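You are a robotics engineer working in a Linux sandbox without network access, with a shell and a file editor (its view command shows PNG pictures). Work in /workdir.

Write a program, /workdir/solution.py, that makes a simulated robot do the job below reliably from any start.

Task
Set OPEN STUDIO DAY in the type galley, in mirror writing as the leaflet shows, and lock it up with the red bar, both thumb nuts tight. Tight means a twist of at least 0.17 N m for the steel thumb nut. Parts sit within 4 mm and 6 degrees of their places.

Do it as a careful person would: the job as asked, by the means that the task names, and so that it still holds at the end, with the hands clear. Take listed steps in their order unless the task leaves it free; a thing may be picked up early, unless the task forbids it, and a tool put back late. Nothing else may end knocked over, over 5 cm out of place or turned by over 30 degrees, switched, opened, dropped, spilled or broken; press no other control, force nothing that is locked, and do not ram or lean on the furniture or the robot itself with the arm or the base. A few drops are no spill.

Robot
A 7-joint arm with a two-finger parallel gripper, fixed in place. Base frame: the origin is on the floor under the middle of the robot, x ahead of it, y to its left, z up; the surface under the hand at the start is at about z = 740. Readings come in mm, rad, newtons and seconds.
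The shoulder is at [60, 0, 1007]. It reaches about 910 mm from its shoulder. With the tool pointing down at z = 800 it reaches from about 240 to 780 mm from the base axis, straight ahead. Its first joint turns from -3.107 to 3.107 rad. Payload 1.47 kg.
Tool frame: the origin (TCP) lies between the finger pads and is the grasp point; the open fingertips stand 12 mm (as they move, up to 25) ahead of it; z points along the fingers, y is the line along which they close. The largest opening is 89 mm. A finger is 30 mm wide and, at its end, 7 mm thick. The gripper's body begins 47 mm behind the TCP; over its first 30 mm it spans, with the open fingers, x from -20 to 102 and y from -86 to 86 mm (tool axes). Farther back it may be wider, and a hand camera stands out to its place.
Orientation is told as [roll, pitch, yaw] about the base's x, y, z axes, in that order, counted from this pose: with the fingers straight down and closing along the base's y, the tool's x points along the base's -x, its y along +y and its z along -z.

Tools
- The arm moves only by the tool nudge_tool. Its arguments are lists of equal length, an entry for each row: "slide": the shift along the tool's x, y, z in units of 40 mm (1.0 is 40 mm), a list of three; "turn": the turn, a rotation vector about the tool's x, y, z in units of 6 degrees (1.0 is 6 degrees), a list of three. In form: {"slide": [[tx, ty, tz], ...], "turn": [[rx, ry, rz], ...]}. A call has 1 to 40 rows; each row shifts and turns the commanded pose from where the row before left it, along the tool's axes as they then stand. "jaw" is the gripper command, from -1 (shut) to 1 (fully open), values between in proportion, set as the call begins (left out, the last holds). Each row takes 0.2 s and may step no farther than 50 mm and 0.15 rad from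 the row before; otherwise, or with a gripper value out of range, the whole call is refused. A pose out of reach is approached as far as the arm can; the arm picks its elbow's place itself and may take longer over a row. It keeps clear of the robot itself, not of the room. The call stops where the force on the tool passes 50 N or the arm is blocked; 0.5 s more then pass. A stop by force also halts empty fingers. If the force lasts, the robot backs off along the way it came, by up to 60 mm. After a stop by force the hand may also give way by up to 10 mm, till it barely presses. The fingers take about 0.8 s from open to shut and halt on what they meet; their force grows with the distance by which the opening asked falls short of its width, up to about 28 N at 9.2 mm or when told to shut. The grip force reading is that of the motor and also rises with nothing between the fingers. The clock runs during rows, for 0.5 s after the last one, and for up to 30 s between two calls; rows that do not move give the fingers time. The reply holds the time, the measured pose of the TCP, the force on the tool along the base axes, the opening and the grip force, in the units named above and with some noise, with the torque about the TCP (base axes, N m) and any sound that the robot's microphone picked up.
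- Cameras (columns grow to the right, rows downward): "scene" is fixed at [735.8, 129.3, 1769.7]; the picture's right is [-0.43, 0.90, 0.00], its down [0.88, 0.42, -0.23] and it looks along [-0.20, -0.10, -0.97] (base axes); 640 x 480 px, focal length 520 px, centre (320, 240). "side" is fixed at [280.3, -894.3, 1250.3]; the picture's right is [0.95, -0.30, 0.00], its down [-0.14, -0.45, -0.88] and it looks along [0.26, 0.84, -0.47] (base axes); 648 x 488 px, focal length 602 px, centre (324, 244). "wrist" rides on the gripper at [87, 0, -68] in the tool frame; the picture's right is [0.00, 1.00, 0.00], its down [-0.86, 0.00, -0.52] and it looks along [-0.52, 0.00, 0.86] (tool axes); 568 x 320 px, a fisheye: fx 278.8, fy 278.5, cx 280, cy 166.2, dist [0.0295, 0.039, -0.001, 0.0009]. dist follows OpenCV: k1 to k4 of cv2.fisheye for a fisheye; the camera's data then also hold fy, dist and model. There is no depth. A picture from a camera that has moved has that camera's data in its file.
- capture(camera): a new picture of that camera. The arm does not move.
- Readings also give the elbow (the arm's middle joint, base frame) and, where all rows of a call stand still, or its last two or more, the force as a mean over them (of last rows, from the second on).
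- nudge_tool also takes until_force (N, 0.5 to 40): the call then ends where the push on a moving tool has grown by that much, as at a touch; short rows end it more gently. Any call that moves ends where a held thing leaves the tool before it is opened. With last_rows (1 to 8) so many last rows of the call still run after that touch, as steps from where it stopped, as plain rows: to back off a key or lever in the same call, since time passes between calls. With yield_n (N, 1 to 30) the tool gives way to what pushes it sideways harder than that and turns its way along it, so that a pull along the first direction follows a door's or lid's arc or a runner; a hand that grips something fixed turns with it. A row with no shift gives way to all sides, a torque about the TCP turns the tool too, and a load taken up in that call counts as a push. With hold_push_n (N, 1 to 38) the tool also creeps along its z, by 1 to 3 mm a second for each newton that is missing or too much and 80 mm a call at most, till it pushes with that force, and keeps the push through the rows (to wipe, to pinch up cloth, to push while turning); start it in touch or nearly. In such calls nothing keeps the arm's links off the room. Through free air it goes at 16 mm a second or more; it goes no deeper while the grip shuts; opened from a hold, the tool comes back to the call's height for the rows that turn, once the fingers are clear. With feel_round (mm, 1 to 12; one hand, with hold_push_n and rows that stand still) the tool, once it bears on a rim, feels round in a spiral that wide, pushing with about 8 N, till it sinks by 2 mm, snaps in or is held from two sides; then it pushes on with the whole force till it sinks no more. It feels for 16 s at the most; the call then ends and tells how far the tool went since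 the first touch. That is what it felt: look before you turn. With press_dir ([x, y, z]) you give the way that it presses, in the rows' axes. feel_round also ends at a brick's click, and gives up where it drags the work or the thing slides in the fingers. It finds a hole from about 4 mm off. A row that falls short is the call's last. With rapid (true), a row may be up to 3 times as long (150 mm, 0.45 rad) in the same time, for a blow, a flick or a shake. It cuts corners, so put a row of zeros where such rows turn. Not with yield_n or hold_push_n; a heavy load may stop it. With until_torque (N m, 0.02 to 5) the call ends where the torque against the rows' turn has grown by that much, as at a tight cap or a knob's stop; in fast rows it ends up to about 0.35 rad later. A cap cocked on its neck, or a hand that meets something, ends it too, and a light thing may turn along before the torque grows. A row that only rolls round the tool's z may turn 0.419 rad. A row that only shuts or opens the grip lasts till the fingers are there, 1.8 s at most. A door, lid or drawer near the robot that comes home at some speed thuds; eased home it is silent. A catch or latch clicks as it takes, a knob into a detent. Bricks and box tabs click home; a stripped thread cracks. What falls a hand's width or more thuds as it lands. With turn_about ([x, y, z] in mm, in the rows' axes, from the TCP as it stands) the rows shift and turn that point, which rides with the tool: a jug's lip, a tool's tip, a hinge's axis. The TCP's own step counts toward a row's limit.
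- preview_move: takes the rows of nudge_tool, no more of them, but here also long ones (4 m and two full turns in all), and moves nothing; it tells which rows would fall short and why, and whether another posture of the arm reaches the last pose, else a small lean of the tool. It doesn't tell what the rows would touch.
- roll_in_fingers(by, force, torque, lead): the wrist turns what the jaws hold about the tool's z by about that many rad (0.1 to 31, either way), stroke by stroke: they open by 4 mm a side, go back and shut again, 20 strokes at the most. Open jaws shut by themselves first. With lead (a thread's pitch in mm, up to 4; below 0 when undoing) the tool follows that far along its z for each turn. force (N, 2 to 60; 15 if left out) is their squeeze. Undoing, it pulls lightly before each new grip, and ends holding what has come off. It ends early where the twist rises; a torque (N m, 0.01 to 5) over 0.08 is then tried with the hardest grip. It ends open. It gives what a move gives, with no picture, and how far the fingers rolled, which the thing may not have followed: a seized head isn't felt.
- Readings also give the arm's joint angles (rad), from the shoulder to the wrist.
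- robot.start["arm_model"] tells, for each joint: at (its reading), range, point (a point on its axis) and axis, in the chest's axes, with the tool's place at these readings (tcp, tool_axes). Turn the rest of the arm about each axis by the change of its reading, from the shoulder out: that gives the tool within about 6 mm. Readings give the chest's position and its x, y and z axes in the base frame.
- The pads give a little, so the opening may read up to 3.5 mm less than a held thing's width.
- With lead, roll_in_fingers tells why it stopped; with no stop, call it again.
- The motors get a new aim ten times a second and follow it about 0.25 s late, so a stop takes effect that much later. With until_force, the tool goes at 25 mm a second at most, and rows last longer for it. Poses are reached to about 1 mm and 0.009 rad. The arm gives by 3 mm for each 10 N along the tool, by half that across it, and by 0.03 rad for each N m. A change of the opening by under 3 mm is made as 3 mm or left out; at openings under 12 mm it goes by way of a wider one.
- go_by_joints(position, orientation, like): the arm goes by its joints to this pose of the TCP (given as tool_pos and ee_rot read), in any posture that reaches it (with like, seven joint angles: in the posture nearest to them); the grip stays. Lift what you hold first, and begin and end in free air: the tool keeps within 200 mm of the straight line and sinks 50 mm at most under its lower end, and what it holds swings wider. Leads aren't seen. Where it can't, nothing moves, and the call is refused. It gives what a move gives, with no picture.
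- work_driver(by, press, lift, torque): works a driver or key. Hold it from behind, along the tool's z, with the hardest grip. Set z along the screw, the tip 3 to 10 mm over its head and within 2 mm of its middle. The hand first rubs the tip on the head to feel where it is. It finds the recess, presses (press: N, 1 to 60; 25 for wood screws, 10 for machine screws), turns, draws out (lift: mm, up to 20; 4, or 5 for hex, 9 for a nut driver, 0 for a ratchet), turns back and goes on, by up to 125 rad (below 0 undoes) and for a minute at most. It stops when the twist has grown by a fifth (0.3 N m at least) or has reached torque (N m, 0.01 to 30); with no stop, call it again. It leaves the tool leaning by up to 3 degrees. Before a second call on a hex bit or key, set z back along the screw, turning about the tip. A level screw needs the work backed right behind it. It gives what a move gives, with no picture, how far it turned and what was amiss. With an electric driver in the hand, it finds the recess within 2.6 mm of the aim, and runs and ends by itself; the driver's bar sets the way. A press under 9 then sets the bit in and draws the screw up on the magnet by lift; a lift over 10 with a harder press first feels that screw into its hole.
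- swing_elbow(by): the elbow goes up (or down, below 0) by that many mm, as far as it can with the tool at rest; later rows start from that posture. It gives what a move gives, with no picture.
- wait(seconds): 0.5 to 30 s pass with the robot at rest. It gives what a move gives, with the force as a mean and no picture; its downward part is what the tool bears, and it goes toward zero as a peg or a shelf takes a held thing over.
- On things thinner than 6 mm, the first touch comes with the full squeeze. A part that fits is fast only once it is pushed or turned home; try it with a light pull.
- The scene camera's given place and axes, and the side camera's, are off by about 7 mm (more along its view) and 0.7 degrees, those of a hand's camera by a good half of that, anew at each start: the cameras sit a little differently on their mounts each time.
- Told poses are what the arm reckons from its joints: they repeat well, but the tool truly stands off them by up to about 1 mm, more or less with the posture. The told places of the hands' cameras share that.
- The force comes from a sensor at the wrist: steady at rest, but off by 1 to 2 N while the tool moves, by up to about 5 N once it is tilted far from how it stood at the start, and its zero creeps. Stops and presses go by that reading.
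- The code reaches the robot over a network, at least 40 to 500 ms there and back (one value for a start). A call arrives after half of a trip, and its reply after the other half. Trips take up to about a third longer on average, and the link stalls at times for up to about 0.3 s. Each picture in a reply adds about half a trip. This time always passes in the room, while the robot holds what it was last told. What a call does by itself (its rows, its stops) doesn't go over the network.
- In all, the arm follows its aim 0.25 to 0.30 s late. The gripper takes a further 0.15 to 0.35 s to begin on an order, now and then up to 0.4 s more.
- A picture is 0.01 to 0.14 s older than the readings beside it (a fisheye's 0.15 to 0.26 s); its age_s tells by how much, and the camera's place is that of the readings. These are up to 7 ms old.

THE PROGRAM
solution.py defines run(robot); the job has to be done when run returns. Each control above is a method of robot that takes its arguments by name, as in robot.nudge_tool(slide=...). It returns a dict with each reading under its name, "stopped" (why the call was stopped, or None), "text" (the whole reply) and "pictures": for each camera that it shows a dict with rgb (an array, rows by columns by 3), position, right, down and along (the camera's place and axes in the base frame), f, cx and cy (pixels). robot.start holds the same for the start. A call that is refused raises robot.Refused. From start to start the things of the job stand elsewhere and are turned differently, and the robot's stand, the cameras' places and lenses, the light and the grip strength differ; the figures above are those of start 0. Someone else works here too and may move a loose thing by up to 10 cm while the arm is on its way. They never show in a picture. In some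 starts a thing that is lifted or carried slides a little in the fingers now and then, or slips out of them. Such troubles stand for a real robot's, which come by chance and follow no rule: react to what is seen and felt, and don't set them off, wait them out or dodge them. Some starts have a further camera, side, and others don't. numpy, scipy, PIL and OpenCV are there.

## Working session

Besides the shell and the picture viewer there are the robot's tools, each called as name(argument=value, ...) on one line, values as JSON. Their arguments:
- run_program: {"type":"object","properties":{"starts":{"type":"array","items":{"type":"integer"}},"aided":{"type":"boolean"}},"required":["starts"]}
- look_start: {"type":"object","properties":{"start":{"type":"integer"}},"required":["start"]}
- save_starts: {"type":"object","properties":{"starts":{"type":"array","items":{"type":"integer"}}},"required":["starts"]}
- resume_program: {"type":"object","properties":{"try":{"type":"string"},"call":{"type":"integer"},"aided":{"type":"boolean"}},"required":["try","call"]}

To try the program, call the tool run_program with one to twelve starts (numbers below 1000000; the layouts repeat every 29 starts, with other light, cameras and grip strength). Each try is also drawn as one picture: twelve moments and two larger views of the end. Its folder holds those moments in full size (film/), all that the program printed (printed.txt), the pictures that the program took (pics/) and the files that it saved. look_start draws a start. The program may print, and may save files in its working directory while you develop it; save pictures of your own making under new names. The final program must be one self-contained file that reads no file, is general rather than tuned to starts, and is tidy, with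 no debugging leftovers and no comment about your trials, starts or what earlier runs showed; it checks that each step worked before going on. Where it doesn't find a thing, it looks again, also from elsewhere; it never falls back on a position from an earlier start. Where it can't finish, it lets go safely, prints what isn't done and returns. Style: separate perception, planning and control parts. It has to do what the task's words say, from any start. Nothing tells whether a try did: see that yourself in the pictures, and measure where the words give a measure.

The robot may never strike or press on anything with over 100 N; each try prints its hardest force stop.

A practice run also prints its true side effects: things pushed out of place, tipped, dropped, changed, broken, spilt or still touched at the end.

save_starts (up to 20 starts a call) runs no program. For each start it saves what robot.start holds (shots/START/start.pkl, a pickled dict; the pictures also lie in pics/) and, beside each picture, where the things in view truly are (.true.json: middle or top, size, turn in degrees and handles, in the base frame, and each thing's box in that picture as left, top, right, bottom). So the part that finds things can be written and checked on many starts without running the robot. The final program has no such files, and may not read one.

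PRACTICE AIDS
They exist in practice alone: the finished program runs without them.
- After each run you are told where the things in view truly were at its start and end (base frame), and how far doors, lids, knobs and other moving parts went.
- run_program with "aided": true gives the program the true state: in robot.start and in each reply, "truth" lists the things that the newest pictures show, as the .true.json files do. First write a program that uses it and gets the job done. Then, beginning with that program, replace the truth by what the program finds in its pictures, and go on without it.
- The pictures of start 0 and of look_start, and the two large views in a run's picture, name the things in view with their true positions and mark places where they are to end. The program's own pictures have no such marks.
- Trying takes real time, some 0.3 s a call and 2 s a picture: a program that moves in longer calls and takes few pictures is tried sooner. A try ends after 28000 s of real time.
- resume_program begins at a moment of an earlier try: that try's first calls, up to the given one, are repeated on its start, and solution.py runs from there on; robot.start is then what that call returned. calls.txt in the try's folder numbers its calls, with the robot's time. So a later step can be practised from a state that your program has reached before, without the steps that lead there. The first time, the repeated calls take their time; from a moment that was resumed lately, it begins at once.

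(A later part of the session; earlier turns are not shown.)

View /workdir/x/o.png

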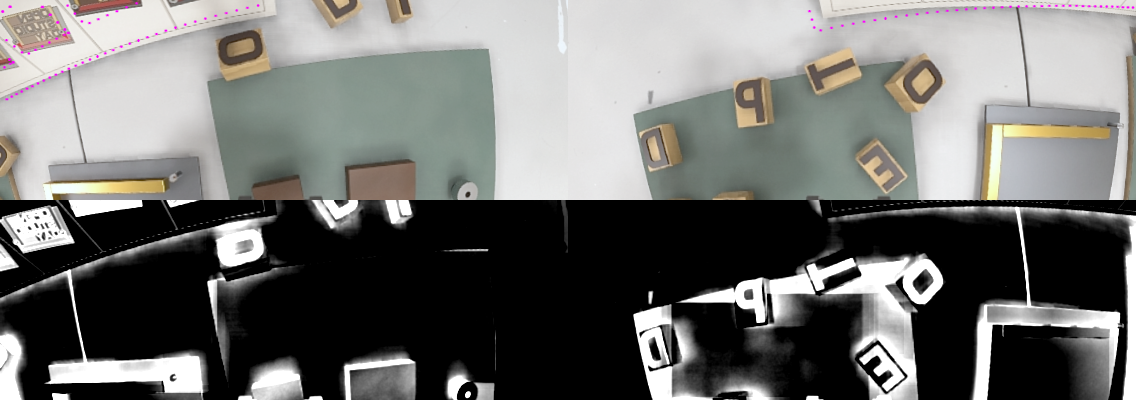

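```bash
cd /workdir && cat build.sh && wc -l src/*.py && cat src/36_bench.py
```

```text
cd /workdir; cat src/*.py x/dbg.py $1 > solution.py; python -m pyflakes solution.py 2>/dev/null | head; python -c "import ast;ast.parse(open('solution.py').read())"
    27 src/00_head.py
    99 src/10_geometry.py
   182 src/20_solids.py
   175 src/25_things.py
   153 src/30_views.py
   158 src/32_fitting.py
   139 src/34_search.py
   430 src/36_bench.py
    78 src/40_kinematics.py
    62 src/42_clearance.py
    79 src/44_grips.py
   336 src/46_planner.py
   128 src/50_arm.py
   173 src/52_scout.py
   312 src/54_hand.py
   149 src/56_job.py
  2680 total
# =============================================================================
# Perception: the bench and what lies on it
# =============================================================================

# Parts that are told apart together: their shapes, and the size and clearness of their spots.
FAMILIES = [([BAR], 20, 0.12), ([NARROW_QUAD, WIDE_QUAD, REGLET], 9, 0.25), (LETTERS, 8, 0.2), ([NUT], 2, 0.15)]


def spins(count, span=math.tau, first=0.0):
    return np.array([rotation(Z * (first + span * i / count)) for i in range(count)])


@functools.cache
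def lies(shape):
    """The ways that a part may lie, as rotations: flat, leaning on something, or toppled."""
    if shape is NUT:
        leaning = [spin @ rotation(X * lean) for lean in (0.4, 0.8, 1.2, 1.57, 1.9, 2.7) for spin in spins(18)]
        return np.array([np.eye(3), rotation(X * math.pi), *leaning])
    span = math.pi if len(symmetries(shape)) > 1 else math.tau
    turns = spins(round(span * max(4, shape.radius / 5)), span)
    if shape.radius > 60:
        tilts = [rotation(Y * lean) @ rotation(X * roll) for lean in (-0.1, 0, 0.1) for roll in (-0.5, 0, 0.5, 1.57)]
    else:
        tilts = [np.eye(3), rotation(X * math.pi), *map(rotation, [*ring(6) * 0.42, *ring(4) * 0.9, *ring(4) * 1.57])]
    return np.array([turn @ tilt for turn in turns for tilt in tilts])


def twins(body, shape):
    """The distinct poses in which a shape fills about the same box as a body does."""
    turns = []
    for turn in QUARTER_TURNS:
        alike = any(np.allclose(turn @ same, known) for same in symmetries(shape) for known in turns)
        if not alike and np.abs(np.abs(turn) @ shape.size - body.shape.size).max() < 6:
            turns.append(turn)
    return [Body(shape, body.pose @ Pose(turn)) for turn in turns]


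def rest_height(shape, R):
    """How high a shape's origin stands over its lowest point."""
    if shape is NUT:
        lean = math.hypot(R[2, 0], R[2, 1])
        return max(drum.radius * lean - R[2, 2] * z for drum in shape.solids for z in (drum.low[2], drum.high[2]))
    return -(shape.corners @ R[2]).min()


def upper_face(R):
    """The axis of a part, with its sign, that points most nearly up."""
    axis = np.argmax(np.abs(R[2]))
    return np.eye(3)[axis] * np.sign(R[2, axis])


def wrongness(shape, up):
    """How many quarter turns a part is from standing as it must, given its axis that points up."""
    return min(round(angle_between(same @ up, Z) / (math.pi / 2)) for same in symmetries(shape))


@dataclass(eq=False)
class Reading:
    """One way to explain a spot in the pictures."""
    body: Body
    score: float
    edges: float
    sound: bool


@dataclass(eq=False)
class Part(Body):
    views: list
    readings: dict = field(default_factory=dict)
    flat: bool = False
    slot: Slot = None
    home: bool = False
    inspected: bool = False

    @property
    def doubtful(self):
        """Whether the part should be seen from nearer before it is taken."""
        if self.inspected:
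            return False
        own = self.readings[self.name]
        rival = max((reading.score for reading in self.readings.values() if reading is not own), default=0)
        return not self.flat or wrongness(self.shape, upper_face(self.pose.R)) > 0 or own.edges < 0.6 or rival > 0.9 * own.score


class Bench:
    """What is known of the table and the things on it."""

    def __init__(self):
        self.forget()

    def forget(self):
        self.table = NOMINAL_TABLE
        self.frame = self.galley = self.leaflet = None
        self.mats, self.parts = [], []

    @property
    def things(self):
        return [body for body in (*self.parts, self.galley, self.leaflet) if body]

    @property
    def missing(self):
        return collections.Counter(STOCK) - collections.Counter(part.name for part in self.parts)

    @property
    def set_parts(self):
        return sorted((part for part in self.parts if part.slot), key=lambda part: SLOTS.index(part.slot))

    @property
    def empty_slots(self):
        return [slot for slot in SLOTS if all(part.slot is not slot for part in self.parts)]

    def ground(self, points):
        """The height of the table, a mat or the galley's bed under each point."""
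        heights = np.full(np.shape(points)[:-1], self.table)
        for body, thickness in [*((mat, MAT_THICKNESS) for mat in self.mats), (self.galley, BED_THICKNESS)]:
            heights[np.all(np.abs(body.pose.local(points))[..., :2] < body.shape.high[:2], -1)] += thickness
        return heights

    def inland(self, point):
        """How far a point lies behind the mats' front edges, which run close to the table's."""
        return self.frame.local(point)[0] - min(self.frame.local(mat.corners)[:, 0].min() for mat in self.mats)

    # ---- the large things

    def _guess(self, shape, views, R, place, reach, cell, count=1):
        patch = Patch(views, unexplained_pixels(views, self.mats if shape is BOARD else []),
                      place + Z * shape.size[1] * R[0, 2, 1] / 3, reach + 1.5 * shape.radius, cell)
        return patch.search(shape, R, np.tile(place, (len(R), 1)), reach, 2, count)

    def find_mats(self, views, place, reach):
        """Finds the two mats. They give the bench's frame: x away from the robot, y along the bench."""
        self.mats = []
        for _ in range(2):
            middle = np.r_[place[:2], self.table + MAT_THICKNESS / 2]
            score, mat = self._guess(BOARD, views, spins(18, math.pi), middle, reach, 8)[0]
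            if score < 0.03 * BOARD.size[0] * BOARD.size[1]:
                return False
            self.mats.append(self._fit_mat(mat.pose, views))
        a, b = (mat.pose.p for mat in self.mats)
        middle, away = np.r_[(a + b)[:2] / 2, self.table], np.cross(a - b, Z)
        self.frame = Pose(rotation(Z * bearing(away * np.sign(away @ middle))), middle)
        return length(a - b) > 400

    def _fit_mat(self, pose, views):
        """A mat is nearly square, so it is fitted both ways round."""
        mats = [fit(Body(BOARD, pose @ Pose(turn)), views, SLIDING, (20, 14, 8, 5, 3, 2), self.parts) for turn in spins(2, math.pi)]
        return max(mats, key=lambda mat: edge_support(mat, views, self.parts)[0])

    def find_leaflet(self, views):
        """Finds the leaflet behind the galley or, once it is known, where it stands more exactly."""
        if self.leaflet:
            start, swing, steps = self.leaflet.pose, 0.16, [(32, 3), (8, 2)]
        else:
            start = self.frame @ Pose(rotation(Z * -math.pi / 2) @ rotation(X * LEAFLET_LEAN), [200, 0, 0])
            swing, steps = 1.0, [(170, 4), (50, 3)]
        R, place = spins(round(swing / 0.02), swing, -swing / 2) @ start.R, start.p
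        for reach, cell in steps:
            self.leaflet = self._guess(LEAFLET, views, R, place, reach, cell)[0][1]
            place = self.leaflet.pose.p

    def find_galley(self, views, place, reach):
        place = np.r_[place[:2], self.table + BED_THICKNESS]
        views = best_views(views, place, 5, 100)
        guesses = [fit(body, views, SLIDING, (10, 6, 4, 3), self.parts)
                   for _, body in self._guess(GALLEY, views, spins(72), place, reach, 3, 8)]
        best = max(guesses, key=lambda body: edge_support(body, views, self.parts)[0])
        if edge_support(best, views, self.parts)[0] < 0.35:
            return False
        self._move_galley(best.pose)
        return True

    def _move_galley(self, pose):
        for part in self.parts:
            if part.slot:
                part.pose = pose @ self.galley.pose.inverse() @ part.pose
        self.galley = Body(GALLEY, pose)

    def track_galley(self, views):
        """Follows small shifts of the galley. False if it is not where it was, None if the views miss it."""
        galley = fit(Body(GALLEY, self.galley.pose), views, SLIDING, (6, 3, 2, 1.5), self.parts)
        support, count = edge_support(galley, views, self.parts)
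        log("galley", support, count, self.galley.pose.local(galley.pose.p)[:2], self.galley.pose.distance(galley.pose)[1])
        if count < 25:
            return None
        if support > 0.35:
            self._move_galley(galley.pose)
        return bool(support > 0.35)

    def calibrate(self, camera, views, reaches):
        """Brings the camera's mount, the table's height and all poses into agreement."""
        bodies = [self.galley, *self.parts]
        calibrate(camera, bodies, views, reaches)
        lows = [body.pose.p[2] - rest_height(body.shape, body.pose.R) for body in self.parts if body.flat]
        rises = [low - self.ground(body.pose.p) for low, body in zip(lows, filter(lambda b: b.flat, self.parts))]
        rise = np.median([self.galley.pose.p[2] - BED_THICKNESS - self.table, *rises])
        self.table += rise
        self.frame = self.frame.shifted(Z * rise)
        level = Pose(rotation(Z * bearing(self.galley.pose.R[:, 0])), np.r_[self.galley.pose.p[:2], self.table + BED_THICKNESS])
        self.galley = fit(Body(GALLEY, level), views, SLIDING, (2, 1.5), self.parts)
        self.mats = [self._fit_mat(mat.pose.shifted(Z * rise), views) for mat in self.mats]
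        for part in self.parts:
            self._settle(part)

    # ---- the parts

    def find_parts(self, views, place, half):
        """Searches the square round a place for the parts that are missing."""
        for shapes, size, least in FAMILIES:
            tried = []
            while any(shape.name in self.missing for shape in shapes):
                unexplained = unexplained_pixels(views, self.things)
                patch = Patch(views, unexplained, np.r_[place[:2], self.table + 17], half, 2.5)
                spots = [spot for spot in patch.spots(shapes[0].material, size, least)
                         if self._on_bench(spot) and all(length(spot - old) > 8 for old in tried)]
                if not spots or len(tried) > 40:
                    break
                for spot in spots[:16]:
                    covered = any(np.all(np.abs(part.pose.local(spot)) < part.shape.high + 3) for part in self.parts)
                    part = None if covered else self._read(shapes, spot, views, unexplained, [self.galley])
                    if part is None or length(part.pose.p - spot) < part.shape.radius:
                        tried.append(spot)
                    if part:
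                        self.parts.append(part)
                        unexplained = unexplained_pixels(views, self.things)
                self._share_names(shapes)

    def find_perched_parts(self, views, place, half):
        """Searches for missing parts on top of known ones that lie near the place, or that the views bear out least."""
        def trust(part):
            support, _ = edge_support(part, best_views(views, part.pose.p, 3, 20), self.things)
            return support + min(room_round([place], [part])[0], 50) / 250

        unexplained = unexplained_pixels(views, [self.galley, self.leaflet])
        beneath = sorted((part for part in self.parts if length(part.pose.p - place) < half), key=trust)[:5]
        spots = [part.pose([x, 0, 0]) + Z * 18 for part in beneath for x in spaced(part.shape.low[0], part.shape.high[0], 45)]
        spots = [spot for i, spot in enumerate(spots) if all(length(spot - other) > 25 for other in spots[:i])]
        for name in self.missing:
            found = [self._read([SHAPES[name]], spot, views, unexplained, self.things, 30) for spot in spots]
            found = [part for part in found if part and part.readings[name].edges > 0.48 and part.readings[name].score > 400]
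            log("perched", name, [(part.pose.p, part.readings[name].edges, part.readings[name].score) for part in found])
            if found:
                self.parts.append(replace(max(found, key=lambda part: part.readings[name].score), inspected=True))

    def _on_bench(self, spot):
        return -70 < self.inland(spot) < 560 and abs(self.frame.local(spot)[1]) < 640

    def _levels(self, place, supports):
        """The heights at which something may lie near a place: on the ground or on one of some things."""
        points = place + np.vstack([ring(8) * 20, ring(4) * 8])
        levels, above = list(np.unique(self.ground(points))), points + Z * 200
        for body in supports:
            depth, _ = body.shape.trace(body.pose.local(above), np.tile(-body.pose.R[2], (len(points), 1)))
            top = above[0, 2] - depth.min()
            if self.table < top < self.table + 50 and all(abs(top - level) > 5 for level in levels):
                levels.append(top)
        return levels

    def _read(self, shapes, place, views, unexplained, supports, reach=None):
        """The part that best explains a spot, with how well each of the shapes would."""
        radius = max(shape.radius for shape in shapes)
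        views = best_views(views, place, 4, min(radius, 30))
        if len(views) < 2:
            return None
        patch = Patch(views, unexplained, place, 2.7 * radius + 15 + (reach or 0), 1.0 if radius < 25 else 1.5)
        levels, guesses, runners_up = self._levels(place, supports), [], []
        for shape in shapes:
            R = np.repeat(lies(shape), len(levels), 0)
            p = np.array([[*place[:2], level + rest_height(shape, axes)] for axes, level in zip(R, itertools.cycle(levels))])
            stride = 1 if shape is NUT else 2 + (shape.radius > 60)
            best, *rest = patch.search(shape, R, p, max(reach or 12, shape.radius ** 2 / 100), stride, 16)
            guesses.append(best)
            runners_up += rest
        readings = {}

        def weigh(bodies):
            for body in bodies:
                reading = self._judge(fit(body, views, FREE, (4, 3, 2, 2), self.things), views, unexplained)
                if body.name not in readings or reading.score > readings[body.name].score:
                    readings[body.name] = reading
            return max(readings.values(), key=lambda reading: reading.score)

        best = weigh(body for _, body in guesses + sorted(runners_up, key=lambda guess: -guess[0])[:15 if NUT in shapes else 7])
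        if best.edges > 0.25:
            rivals = [twin for shape in shapes for twin in twins(best.body, shape)]
            best = weigh(sorted(rivals, key=lambda twin: -colour_support(twin, views[:2], unexplained)[0])[:8])
        return Part(best.body.shape, best.body.pose, views, readings) if best.sound else None

    def _judge(self, body, views, unexplained):
        colour, area = colour_support(body, views, unexplained)
        edges, count = edge_support(body, views, self.things)
        lift = body.pose.p[2] - rest_height(body.shape, body.pose.R) - self.table
        core = Body(block("core", np.maximum(body.shape.size - 14, 1), PLAIN), Pose())
        possible = -4 < lift < 42 and clearance([core], [body.pose], self.parts)[0] > 0
        enough = edges > 0.45 if body.shape is NUT else edges > 0.35 and colour > np.clip(0.65 - edges, 0.03, 0.2) * area
        score = (colour + (edges - 0.3) * 8 * count * body.shape.spacing) / len(views)
        return Reading(body, score if possible else min(score, 0), edges, possible and enough and count > 25)

    def _share_names(self, shapes):
        """Gives each loose part of a family the name that suits it, no name more often than it is in stock."""
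        names = collections.Counter(name for name in STOCK if SHAPES[name] in shapes)
        names = list((names - collections.Counter(part.name for part in self.parts if part.slot)).elements())
        loose = [part for part in self.parts if part.shape in shapes and not part.slot]
        scores = [[part.readings[name].score if name in part.readings else -1e6 for name in names] for part in loose]
        named = dict(zip(*linear_sum_assignment(-np.reshape(scores, (len(loose), len(names))))))
        for index, part in enumerate(loose):
            if index not in named or names[named[index]] not in part.readings:
                self.parts.remove(part)
                continue
            body = part.readings[names[named[index]]].body
            if body.shape is not part.shape:
                part.shape, part.pose = body.shape, body.pose
            self._settle(part)

    def _settle(self, part):
        """If a part all but lies flat on the ground under it, fits it as doing so."""
        shape, pose = part.shape, part.pose
        tilt = rotation_between(pose.R @ upper_face(pose.R), Z)
        level = Pose(tilt @ pose.R, np.r_[pose.p[:2], self.ground(pose.p) + rest_height(shape, tilt @ pose.R)])
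        rises = (part.corners - level(shape.corners))[:, 2]
        part.flat = rises.min() > -5.0 and rises.max() < 3.0
        if part.flat:
            part.pose = level
            fit(part, part.views, SLIDING, (3, 2), self.things)

    # ---- keeping track

    def confirm(self, part, views):
        """Fits a part to fresh views. False if they do not show it about where it was, None if they miss it."""
        others = [thing for thing in self.things if thing is not part]
        along = np.r_[part.pose.R[:, 0], 0, 0, 0]
        starts = [along * by for by in (range(-48, 49, 6) if part.shape.radius > 60 and not part.slot else [0])]
        if part.flat:
            pose, edges, count = refit(part, views, SLIDING, others, starts)
        else:
            pose = refit(part, [*views, *part.views], FREE, others, starts)[0]
            edges, count = edge_support(Body(part.shape, pose), views, others)
        colour, area = colour_support(Body(part.shape, pose), views, unexplained_pixels(views, self._near(part, others)))
        log("confirm", part.name, part.flat, edges, count, colour / area, area, part.pose.distance(pose))
        if count < 20:
            return None
        if edges < (0.3 if part.slot else 0.42) or (part.shape is not NUT and area > 100 and colour < np.clip(0.65 - edges, 0, 0.15) * area):
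            return False
        if part.shape is NUT:
            pose = Pose(rotation_between(part.pose.R[:, 2], pose.R[:, 2]) @ part.pose.R, pose.p)
        part.pose = pose
        return True

    @staticmethod
    def _near(part, bodies):
        return [body for body in bodies if body.shape is not LEAFLET and body.shape is not GALLEY
                and length(body.pose.p - part.pose.p) < body.shape.radius + part.shape.radius + 15]

    def review(self, views, parts):
        """Brings those of some parts that the views show up to date, and forgets those that are gone."""
        for part in [part for part in parts if not self.is_enclosed(part)]:
            near = [view for view in best_views(views, part.pose.p, 3, min(part.shape.radius, 30))
                    if length(view.pose.p - part.pose.p) < 380]
            if near and self.confirm(part, near) is False:
                self.parts.remove(part)
            elif part.home and self.offset(part)[0][1] < -3.5:
                part.home = False

    def is_enclosed(self, part):
        """Whether a set part is held fast by one of a later line."""
        return bool(part.slot) and any(other.home and other.slot.line > part.slot.line for other in self.parts)

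    def read_again(self, part, views):
        """Reads a part anew from near views; it is forgotten if they do not show it."""
        self.parts.remove(part)
        shapes = next(shapes for shapes, _, _ in FAMILIES if part.shape in shapes)
        found = self._read(shapes, part.pose.p, views, unexplained_pixels(views, self.things), [self.galley])
        if found:
            self.parts.append(found)
            self._share_names(shapes)

    def held_pose(self, part, view):
        """Where a picture shows a part that should be between the fingers; None if it does not.

        One picture tells little about distance, so the part counts as having slid only on clear evidence.
        """
        x, y, z = view.tool.R.T
        none, others = np.zeros(3), [thing for thing in self.things if thing is not part]
        freedom = np.array([[*x, *none], [*z, *none], [*none, *y], [*none, *z]]).T
        firmness = 1 / np.array([0.5, 3.0, 0.06, 0.01]) ** 2
        pose, edges, count = refit(part, [view], freedom, others, anchor=(part.pose, 10 * firmness))
        tilt = 3 / part.shape.radius
        for slides, hold in ((itertools.product([0], (0, 3, 6), (0, -tilt, tilt), [0]), 2.0),
                             (itertools.product((0, -5, 5, -10, 10), (0, -4, 4, 8), np.arange(-3, 4) * 1.5 * tilt, [0]), 0.02)):
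            slid = refit(part, [view], freedom, others, [freedom @ slide for slide in slides], (part.pose, hold * firmness))
            log("held", part.name, edges, "slid", slid[1], count, view.tool.local(slid[0].p) - view.tool.local(part.pose.p), rotation_vector(slid[0].R @ part.pose.R.T) @ view.tool.R)
            if slid[1] > edges + 0.05:
                pose, edges, count = slid
            if edges > 0.42:
                break
        return pose if edges > 0.33 and count > 15 else None

    def offset(self, part, slot=None):
        """How far a part is from its slot: a shift in the galley's frame, and an angle."""
        pose, place = self.galley.pose.inverse() @ part.pose, (slot or part.slot).place
        if part.shape is NUT:
            return pose.p - place, angle_between(pose.R[:, 2], Z)
        return pose.p - place, min(length(rotation_vector(pose.R @ same)) for same in symmetries(part.shape))

    def match_slots(self):
        """Counts a part as set if it stands in or before its slot and all earlier slots are filled."""
        def stands_in(part, slot):
            (x, y, z), angle = self.offset(part, slot)
            room = 6 if slot.line >= len(FORME) else 48
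            return abs(x) < 4.5 and -room < y < 4.5 and -3 < z < (9 if part.shape is NUT else 3) and angle < 0.12

        gap = False
        for slot in SLOTS:
            part = next((part for part in self.parts if part.slot is slot), None)
            if part and (gap or not stands_in(part, slot)) and not (part.home or self.is_enclosed(part)):
                part.slot = None
            elif not part and not gap:
                for part in self.parts:
                    if part.shape is slot.shape and not part.slot and stands_in(part, slot):
                        part.slot = slot
                        break
            gap = gap or slot in self.empty_slots

    def strays(self):
        """Loose parts that lie in the galley or lean into it."""
        def intrudes(part):
            x, y, _ = self.galley.pose.local(part.pose(part.shape.probes[0])).T
            return np.any((np.abs(x) < 104) & (np.abs(y) < 92))
        return [part for part in self.parts if not part.slot and intrudes(part)]
```

```bash
cd /workdir && cat src/32_fitting.py src/34_search.py && cat x/c1.py x/c2.py x/c6.py
```

```text
# =============================================================================
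# Perception: fitting a model's edges to pictures
# =============================================================================

FREE = np.eye(6)
SLIDING = FREE[:, [0, 1, 5]]


def visible_edges(view, body, others=()):
    """The body's edge samples that the view should show."""
    edges, eye = body.shape.edges, body.pose.local(view.pose.p)
    back = unit(eye - edges["point"])
    edges = edges[np.minimum(dot(back, edges["face"]), dot(back, edges["other"])) > edges["margin"]]
    if body.name != "finger marks":
        edges = edges[view.shows(body.pose(edges["point"]))]
    ray = body.pose(edges["point"]) - view.pose.p
    distance, ray = np.linalg.norm(ray, axis=1), unit(ray)
    clear = body.shape.trace(eye, ray @ body.pose.R)[0] > distance - 2.0
    towards = unit(body.pose.p - view.pose.p)
    for other in others:
        aside = length(np.cross(other.pose.p - view.pose.p, towards))
        if other is not body and aside < other.shape.radius + body.shape.radius:
            clear &= other.shape.trace(other.pose.local(view.pose.p), ray @ other.pose.R)[0] > distance - 1.0
    return edges[clear]


class EdgeMatch:
    """Where a view shows a body's edges, looking `reach` pixels to either side of each."""

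    def __init__(self, view, body, reach, others=()):
        self.view, self.body, self.reach = view, body, reach
        self.edges = edges = visible_edges(view, body, others)
        if len(edges) == 0:
            return
        uv = view.project(body.pose(edges["point"]))
        along = unit(view.project(body.pose(edges["point"] + 0.1 * edges["along"])) - uv)
        self.outward = along[:, ::-1] * [1, -1]
        offsets = np.arange(-reach - 1.5, reach + 1.6, 0.5)
        line = uv[:, None] + offsets[:, None] * self.outward[:, None]
        profile = (sample(view.colour, line + 0.7 * along[:, None])
                   + sample(view.colour, line - 0.7 * along[:, None])) / 2
        step, offsets = profile[:, :-4] - profile[:, 4:], offsets[2:-2]
        size = np.linalg.norm(step, axis=2)
        expected = ramp(dot(step, STANDS_OUT[edges["material"]][:, None]) / (size + 1), 0.0, 0.15)
        size *= np.where(STANDS_OUT[edges["material"]].any(1)[:, None], expected, 1)
        contrast = size / (30 + profile.mean((1, 2)))[:, None]
        before, here, after = contrast[:, :-2], contrast[:, 1:-1], contrast[:, 2:]
        merit = np.sqrt(here) * ((here >= before) & (here > after)) / (1 + (offsets[1:-1] / reach) ** 2)
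        best = np.arange(len(edges)), merit.argmax(1)
        vertex = (before - after)[best] / np.minimum((before - 2 * here + after)[best], -1e-6)
        self.found = uv + self.outward * (offsets[1:-1][best[1]] + 0.25 * np.clip(vertex, -1, 1))[:, None]
        self.strength = ramp(here[best], 0.04, 0.2) * (merit[best] > 0)

    def misses(self):
        return dot(self.view.project(self.body.pose(self.edges["point"])) - self.found, self.outward)

    def equations(self):
        """Weighted misses, and their slopes for a twist of the body and for one of the camera."""
        camera, points = self.view.pose, self.body.pose(self.edges["point"])
        local = camera.local(points)
        uv = self.view.camera.project(local + 0.01 * np.eye(4)[:, None, 1:])
        miss = dot(uv[0] - self.found, self.outward)
        slope = dot(uv[1:] - uv[0], self.outward).T / 0.01
        weight = np.sqrt(self.strength * self.edges["weight"] / (1 + (miss / (0.3 * self.reach)) ** 2))
        slope *= weight[:, None]
        in_base = slope @ camera.R.T
        return (miss * weight, np.c_[in_base, np.cross(points - self.body.pose.p, in_base)],
                -np.c_[slope, np.cross(local, slope)])


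def match_edges(views, body, reach, others=()):
    matches = [EdgeMatch(view, body, reach, others) for view in views]
    return [match for match in matches if len(match.edges)]


def twisted(pose, twist):
    return pose.turned(twist[3:]).shifted(twist[:3])


def stiffness(radius):
    """A weak pull toward the present pose, so that what the pictures leave open stays put."""
    return np.diag([0.3] * 3 + [0.1 * radius ** 2] * 3)


def fit(body, views, freedom=FREE, reaches=(6, 4, 2.5, 2), others=(), anchor=None):
    """Moves the body, within its freedom, until its edges lie on those in the pictures.

    An anchor is a pose that draws the body back, with the pull's strength along each freedom.
    """
    home, strength = anchor or (body.pose, np.zeros(freedom.shape[1]))
    for reach in reaches:
        matches = match_edges(views, body, reach, others)
        for _ in range(2 if matches else 0):
            miss, slope, _ = map(np.concatenate, zip(*(match.equations() for match in matches)))
            drift = freedom.T @ np.r_[body.pose.p - home.p, rotation_vector(body.pose.R @ home.R.T)]
            normal = freedom.T @ (slope.T @ slope + stiffness(body.shape.radius)) @ freedom + np.diag(strength)
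            pull = freedom.T @ slope.T @ miss + strength * drift
            body.pose = twisted(body.pose, -freedom @ np.linalg.solve(normal, pull))
    return body


def edge_support(body, views, others=()):
    """The share of the body's edges that the pictures bear out, and how many were in sight."""
    matches = match_edges(views, body, 2, others)
    count = sum(match.edges["weight"].sum() for match in matches)
    support = sum(np.sum(match.edges["weight"] * match.strength * np.exp(-(match.misses() / 0.9) ** 2))
                  for match in matches)
    return support / max(count, 1), count


def refit(body, views, freedom, others, starts=((0,) * 6,), anchor=None):
    """The best of the fits from some twists of a body, with the share and number of its edges borne out."""
    fits = []
    for twist in np.array(starts, float):
        trial = fit(Body(body.shape, twisted(body.pose, twist)), views, freedom, (8, 5, 3, 2), others, anchor)
        support, count = edge_support(trial, views, others)
        fits.append(((support - 0.3) * count - 0.04 * length(trial.pose.p - body.pose.p), trial.pose, support, count))
    return max(fits, key=lambda found: found[0])[1:]


def finger_shift(camera, views):
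    """The shift of the camera's mount that puts the fingertips on the outline of what is dark in all the views."""
    brightness = np.log(np.percentile([view.colour @ LUMA for view in views], 80, 0).astype(np.float32) + 10)
    edges, best = finger_marks(np.median([view.opening for view in views])).edges, np.zeros(3)
    outward = -edges["other"]
    for step, count in ((1.5, 12), (0.3, 6)):
        shifts = best + step * np.array(list(itertools.product(range(-count, count + 1), repeat=3)))
        points = edges["point"] - shifts[:, None]
        contrast = sum(side * sample(brightness, camera.project(camera.mount.local(points + side * by * outward))).sum(1)
                       for side in (1, -1) for by in (0.4, 1.2, 3.0))
        best = shifts[contrast.argmax()]
    return best


def calibrate(camera, bodies, views, reaches, freedom=FREE):
    """Adjusts the camera's mount together with the bodies; the fingertips tie it to the tool."""
    for reach in reaches:
        groups = [match_edges(views, body, reach, bodies) for body in bodies]
        tips = [match for view in views
                for match in match_edges([view], Body(finger_marks(view.opening), view.tool), min(2 * reach, 5))]
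        for _ in range(2):
            normal, pull, steps = stiffness(150), np.zeros(6), []
            for match in tips:
                miss, _, slope = match.equations()
                normal, pull = normal + slope.T @ slope, pull + slope.T @ miss
            for body, matches in zip(bodies, groups):
                if matches:
                    miss, own, slope = map(np.concatenate, zip(*(match.equations() for match in matches)))
                    own_normal = freedom.T @ (own.T @ own + stiffness(body.shape.radius)) @ freedom
                    step = freedom @ np.linalg.solve(own_normal, freedom.T @ own.T @ np.c_[miss, slope])
                    normal, pull = normal + slope.T @ (slope - own @ step[:, 1:]), pull + slope.T @ (miss - own @ step[:, 0])
                    steps.append((body, step))
            twist = -np.linalg.solve(normal, pull)
            camera.mount = camera.mount @ twisted(Pose(), twist)
            for body, step in steps:
                body.pose = twisted(body.pose, -step @ np.r_[1, twist])


# =============================================================================
# Perception: searching pictures for a shape
# =============================================================================


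def unexplained_pixels(views, bodies):
    """For each view, 1 where it shows neither the hand nor one of the bodies. Of the galley only brass counts."""
    masks, galleys = {}, [body for body in bodies if body.shape is GALLEY]
    for view in views:
        taken = np.minimum(view.depths([body for body in bodies if body not in galleys], 1), view.hand_depth) < 1e5
        if galleys:
            taken |= (view.depths(galleys, 1) < 1e5) & (cv2.dilate(view.evidence(BRASS), np.ones((5, 5))) > -0.3)
        masks[view] = np.float32(~taken)
    return masks


def colour_support(body, views, unexplained):
    """The area over which the pictures bear out the body's colours, and its whole area in them."""
    support = total = 0.0
    for view in views:
        window, _, materials = view.render(body)
        area = unexplained[view][window] * (length(body.pose.p - view.pose.p) / view.camera.focal[0]) ** 2
        for material in set(np.unique(materials)) - {PLAIN}:
            support += np.sum((area * view.evidence(material)[window])[materials == material])
            total += np.sum(area[materials == material])
    return support, max(total, 1.0)


def best_views(views, place, count, radius):
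    """The views that show a place well: near, steep, whole, and from different sides."""
    rim, chosen = np.vstack([place + ring(8) * radius, place]), []
    shown = {view: view.shows(rim).mean() for view in views}
    views = [view for view in views if shown[view] > 0.3]

    def worth(view):
        back = view.pose.p - place
        apart = min([angle_between(back, other.pose.p - place) for other in chosen], default=1)
        return shown[view] ** 2 * unit(back)[2] / length(back) * (0.5 + min(apart, 0.5))

    while views and len(chosen) < count:
        chosen.append(max(views, key=worth))
        views.remove(chosen[-1])
    return chosen


def log_gradient(colour, sigma):
    logs = blur(np.log(colour + 25), sigma)
    dx, dy = cv2.Sobel(logs, -1, 1, 0) / 8, cv2.Sobel(logs, -1, 0, 1) / 8
    return dx, dy, np.sqrt(dot(dx, dx) + dot(dy, dy)) + 1e-6


class Patch:
    """Views laid onto a level square round a place, so that many poses can be tried at once."""

    def __init__(self, views, unexplained, centre, half, cell):
        self.views, self.unexplained, self.centre, self.cell = views, unexplained, np.array(centre), cell
        self.middle = math.ceil(half / cell)
        steps = np.arange(-self.middle, self.middle + 1) * cell
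        self.points = self.centre + np.dstack([*np.meshgrid(steps, steps), np.zeros((len(steps),) * 2)])
        self.pixels = {view: view.project(self.points).astype(np.float32) for view in views}
        self.open = {view: np.all((uv > 2) & (uv < view.camera.size - 3), -1) * sample(unexplained[view], uv)
                     for view, uv in self.pixels.items()}
        self._layers = {}

    def layer(self, view, channel):
        """A view's evidence for a material or, in the channels after those, for edges of one direction."""
        if (view, channel) not in self._layers:
            if channel in MATERIALS:
                layer = blur(sample(view.evidence(channel), self.pixels[view]), 0.6)
            else:
                way = (channel - len(MATERIALS)) * math.pi / EDGE_BINS
                dx, dy, size = log_gradient(sample(view.colour, self.pixels[view]), 0.7)
                across = np.linalg.norm(dy * math.cos(way) - dx * math.sin(way), axis=2)
                edge = blur(ramp(size, 0.015, 0.08) * (across / size) ** 8, 0.7)
                layer = edge - blur(edge, 5)
            self._layers[view, channel] = layer * self.open[view]
        return self._layers[view, channel]

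    def _roundness(self, view):
        """High where colourless edges run all ways within a nut's breadth."""
        dx, dy, size = log_gradient(view.colour, 0.9)
        usable = cv2.erode(self.unexplained[view], np.ones((5, 5))) * (blur(view.evidence(STEEL), 1.5) > -0.6)
        weight = usable * ramp(size, 0.012, 0.09) / size ** 2
        xx, xy, yy = (blur(sample(weight * dot(a, b), self.pixels[view]), 7 / self.cell)
                      for a, b in ((dx, dx), (dx, dy), (dy, dy)))
        return np.sqrt(np.maximum((xx + yy) / 2 - np.hypot((xx - yy) / 2, xy), 0))

    def spots(self, material, size, least):
        """Places where the views agree on something of a material and size, the clearest first."""
        total, count = 0, 0.3
        for view in self.views:
            weight = self.open[view] * ramp(unit(view.pose.p - self.points)[..., 2], 0.45, 0.7)
            total += weight * (self._roundness(view) if material == STEEL else (self.layer(view, material) + 1) / 2)
            count += weight
        height = blur(total / count, size / self.cell)
        peaks = (height >= cv2.dilate(height, np.ones((9, 9)))) & (height > least)
        return self.points[peaks][np.argsort(-height[peaks])]

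    def _cells(self, points, R, p, eye):
        """Where the eye sees a shape's points on the square for each pose, in cells from its middle."""
        rays = points @ R.transpose(0, 2, 1) + (p - eye)[:, None]
        return (rays * ((self.centre[2] - eye[2]) / rays[..., 2:]) + eye - self.centre)[..., :2] / self.cell

    def _marks(self, shape, R, p, eye):
        """For each pose, the cells, channels and weights of the marks that the eye should see."""
        back = unit(np.einsum("oji,oj->oi", R, eye - p))
        points, normals, materials = shape.probes
        weights = np.maximum(back @ normals.T, 0) * shape.spacing ** 2
        channels = np.tile(materials, (len(R), 1))
        if shape.material == STEEL:
            edges = shape.edges
            seen = np.minimum(back @ edges["face"].T, back @ edges["other"].T) > edges["margin"]
            seen &= [shape.trace(edges["point"] + 60 * way, np.tile(-way, (len(edges), 1)))[0] > 58 for way in back]
            run = self._cells(edges["point"] + edges["along"], R, p, eye) - self._cells(edges["point"], R, p, eye)
            bins = np.rint(np.arctan2(run[..., 1], run[..., 0]) / math.pi * EDGE_BINS).astype(int) % EDGE_BINS
            points, channels = np.vstack([points, edges["point"]]), np.hstack([channels, len(MATERIALS) + bins])
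            weights = np.hstack([weights, 28.0 * seen * edges["weight"]])
        chosen = np.argsort(-weights, 1)[:, :(weights > 0).sum(1).max()]
        return (self._cells(points[chosen], R, p, eye), np.take_along_axis(channels, chosen, 1),
                np.take_along_axis(weights, chosen, 1).astype(np.float32))

    def search(self, shape, R, p, reach, stride, count):
        """Shifts the poses (R, p) over a level grid, and gives the best few as bodies with scores."""
        side, steps = 2 * self.middle + 1, int(reach / (stride * self.cell))
        shifts = stride * np.array(list(itertools.product(range(-steps, steps + 1), repeat=2)))
        limit, jumps = self.middle - steps * stride, np.int32(shifts @ [1, side])[:, None]
        scores = np.zeros((len(R), len(shifts)), np.float32)
        for view in self.views:
            cells, channels, weights = self._marks(shape, R, p, view.pose.p)
            used = np.unique(channels)
            layers = np.stack([self.layer(view, channel) for channel in used]).ravel()
            cells = np.clip(np.rint(cells), -limit, limit) + self.middle
            first = np.int32((np.searchsorted(used, channels) * side + cells[..., 1]) * side + cells[..., 0])
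            for rows in np.array_split(np.arange(len(R)), 1 + first.size * len(shifts) // 500000):
                scores[rows] += (layers.take(first[rows, None] + jumps) @ weights[rows, :, None])[..., 0]
        return [(scores[i].max(), Body(shape, Pose(R[i], p[i] + np.r_[shifts[scores[i].argmax()] * self.cell, 0])))
                for i in np.argsort(-scores.max(1))[:count]]


exec(open('/workdir/x/c2.py').read().split("if __name__")[0])
run='029_start148'
V,old=first_views(run); _,B=rload(run,14); V[0].camera.mount=_.camera.mount
good=rload('023_start32',20)[1].leaflet
W=best_views(V,old.leaflet.pose([0,65,0]),4,60); print([V.index(w) for w in W])
for b in (old.leaflet,B.leaflet,good):
    f=fit(Body(LEAFLET,b.pose),W,SLIDING,(12,8,5,3,2)); print(edge_support(b,W),f.pose.p,np.degrees(bearing(f.pose.R[:,0])),edge_support(f,W))
ims=[draw(w,[good],z=1) for w in W]
ev=[cv2.cvtColor(np.uint8(255*w.evidence(PRINT)),cv2.COLOR_GRAY2BGR) for w in W]
cv2.imwrite('/workdir/x/o.png',np.vstack([np.hstack([i[:200] for i in ims[:3]]),np.hstack([i[:200] for i in ev[:3]])]))
# trace the first survey of a run offline
exec(open('/workdir/x/dev.py').read())
import resource,json
def first_views(run):
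    L=open(f'/workdir/runs/{run}/log.txt').read().split('\n'); i=[k for k,l in enumerate(L) if 'survey support' in l][0]
    n=[int(l.split()[3]) for l in L[:i] if ' view ' in l][-1]
    out=[rload(run,i) for i in range(n-10,n+1)]; V=[v for v,_ in out]; cam=V[0].camera
    for v in V: v.camera=cam
    return V,out[0][1]
def replay(run,verbose=False):
    V,old=first_views(run); cam=V[0].camera; B=Bench(); B.leaflet=old.leaflet; told=cam.mount
    assert B.find_mats(V[:1],old.frame.p,400)
    S=Scout.__new__(Scout); S.bench=B; S.camera=cam; S.told_mount=cam.mount; B.forget=lambda:None
    S.find_bench=lambda:V[0]; S.sweep=lambda *a:V[1:]
    def show(tag):
        if verbose: print(f'  {tag:12s}',cam.mount.p,np.degrees(rotation_vector(told.R.T@cam.mount.R)),'table %.1f'%B.table,'mats',['%.2f'%edge_support(m,V,B.parts)[0] for m in B.mats],
            'galley',B.galley and '%.2f'%edge_support(B.galley,V,B.parts)[0],'tips %.2f'%edge_support(Body(finger_marks(V[3].opening),V[3].tool),V[3:4])[0],len(B.parts),flush=True)
    G=globals(); keep={k:G[k] for k in ('calibrate',)}
    for k,f in keep.items(): G[k]=(lambda k,f:lambda *a,**kw:(f(*a,**kw),show(k))[0])(k,f)
    try: S.survey(SURVEY); ok=True
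    except Setback: ok=False
    G.update(keep); show('end')
    return V,B,ok
if __name__=='__main__':
    for run in sys.argv[1:]:
        print(run); t=time.time(); V,B,ok=replay(run,True); print(ok,dict(B.missing),finger_shift(V[0].camera,V[1:]),'%.0fs'%(time.time()-t),'MB',resource.getrusage(0).ru_maxrss/1024)
exec(open('/workdir/x/dev.py').read())
R={}
for d in glob.glob('/workdir/runs/02[3589]_start*'):
    k=int(d.split('start')[1]); vs=sorted(glob.glob(d+'/v*.pkl'))
    st=[pickle.load(open(f,'rb'))['state']['leaflet'] for f in (vs[0],vs[-1])]
    R.setdefault(k%29,[]).append((k,st))
f=lambda s:'%.0f,%.0f,%.0f'%(*s[2][:2],np.degrees(bearing(s[1][:,0])))
for l in sorted(R): print(l,' | '.join(f'{k}: {f(a)} > {f(b)}' for k,(a,b) in R[l]))
```

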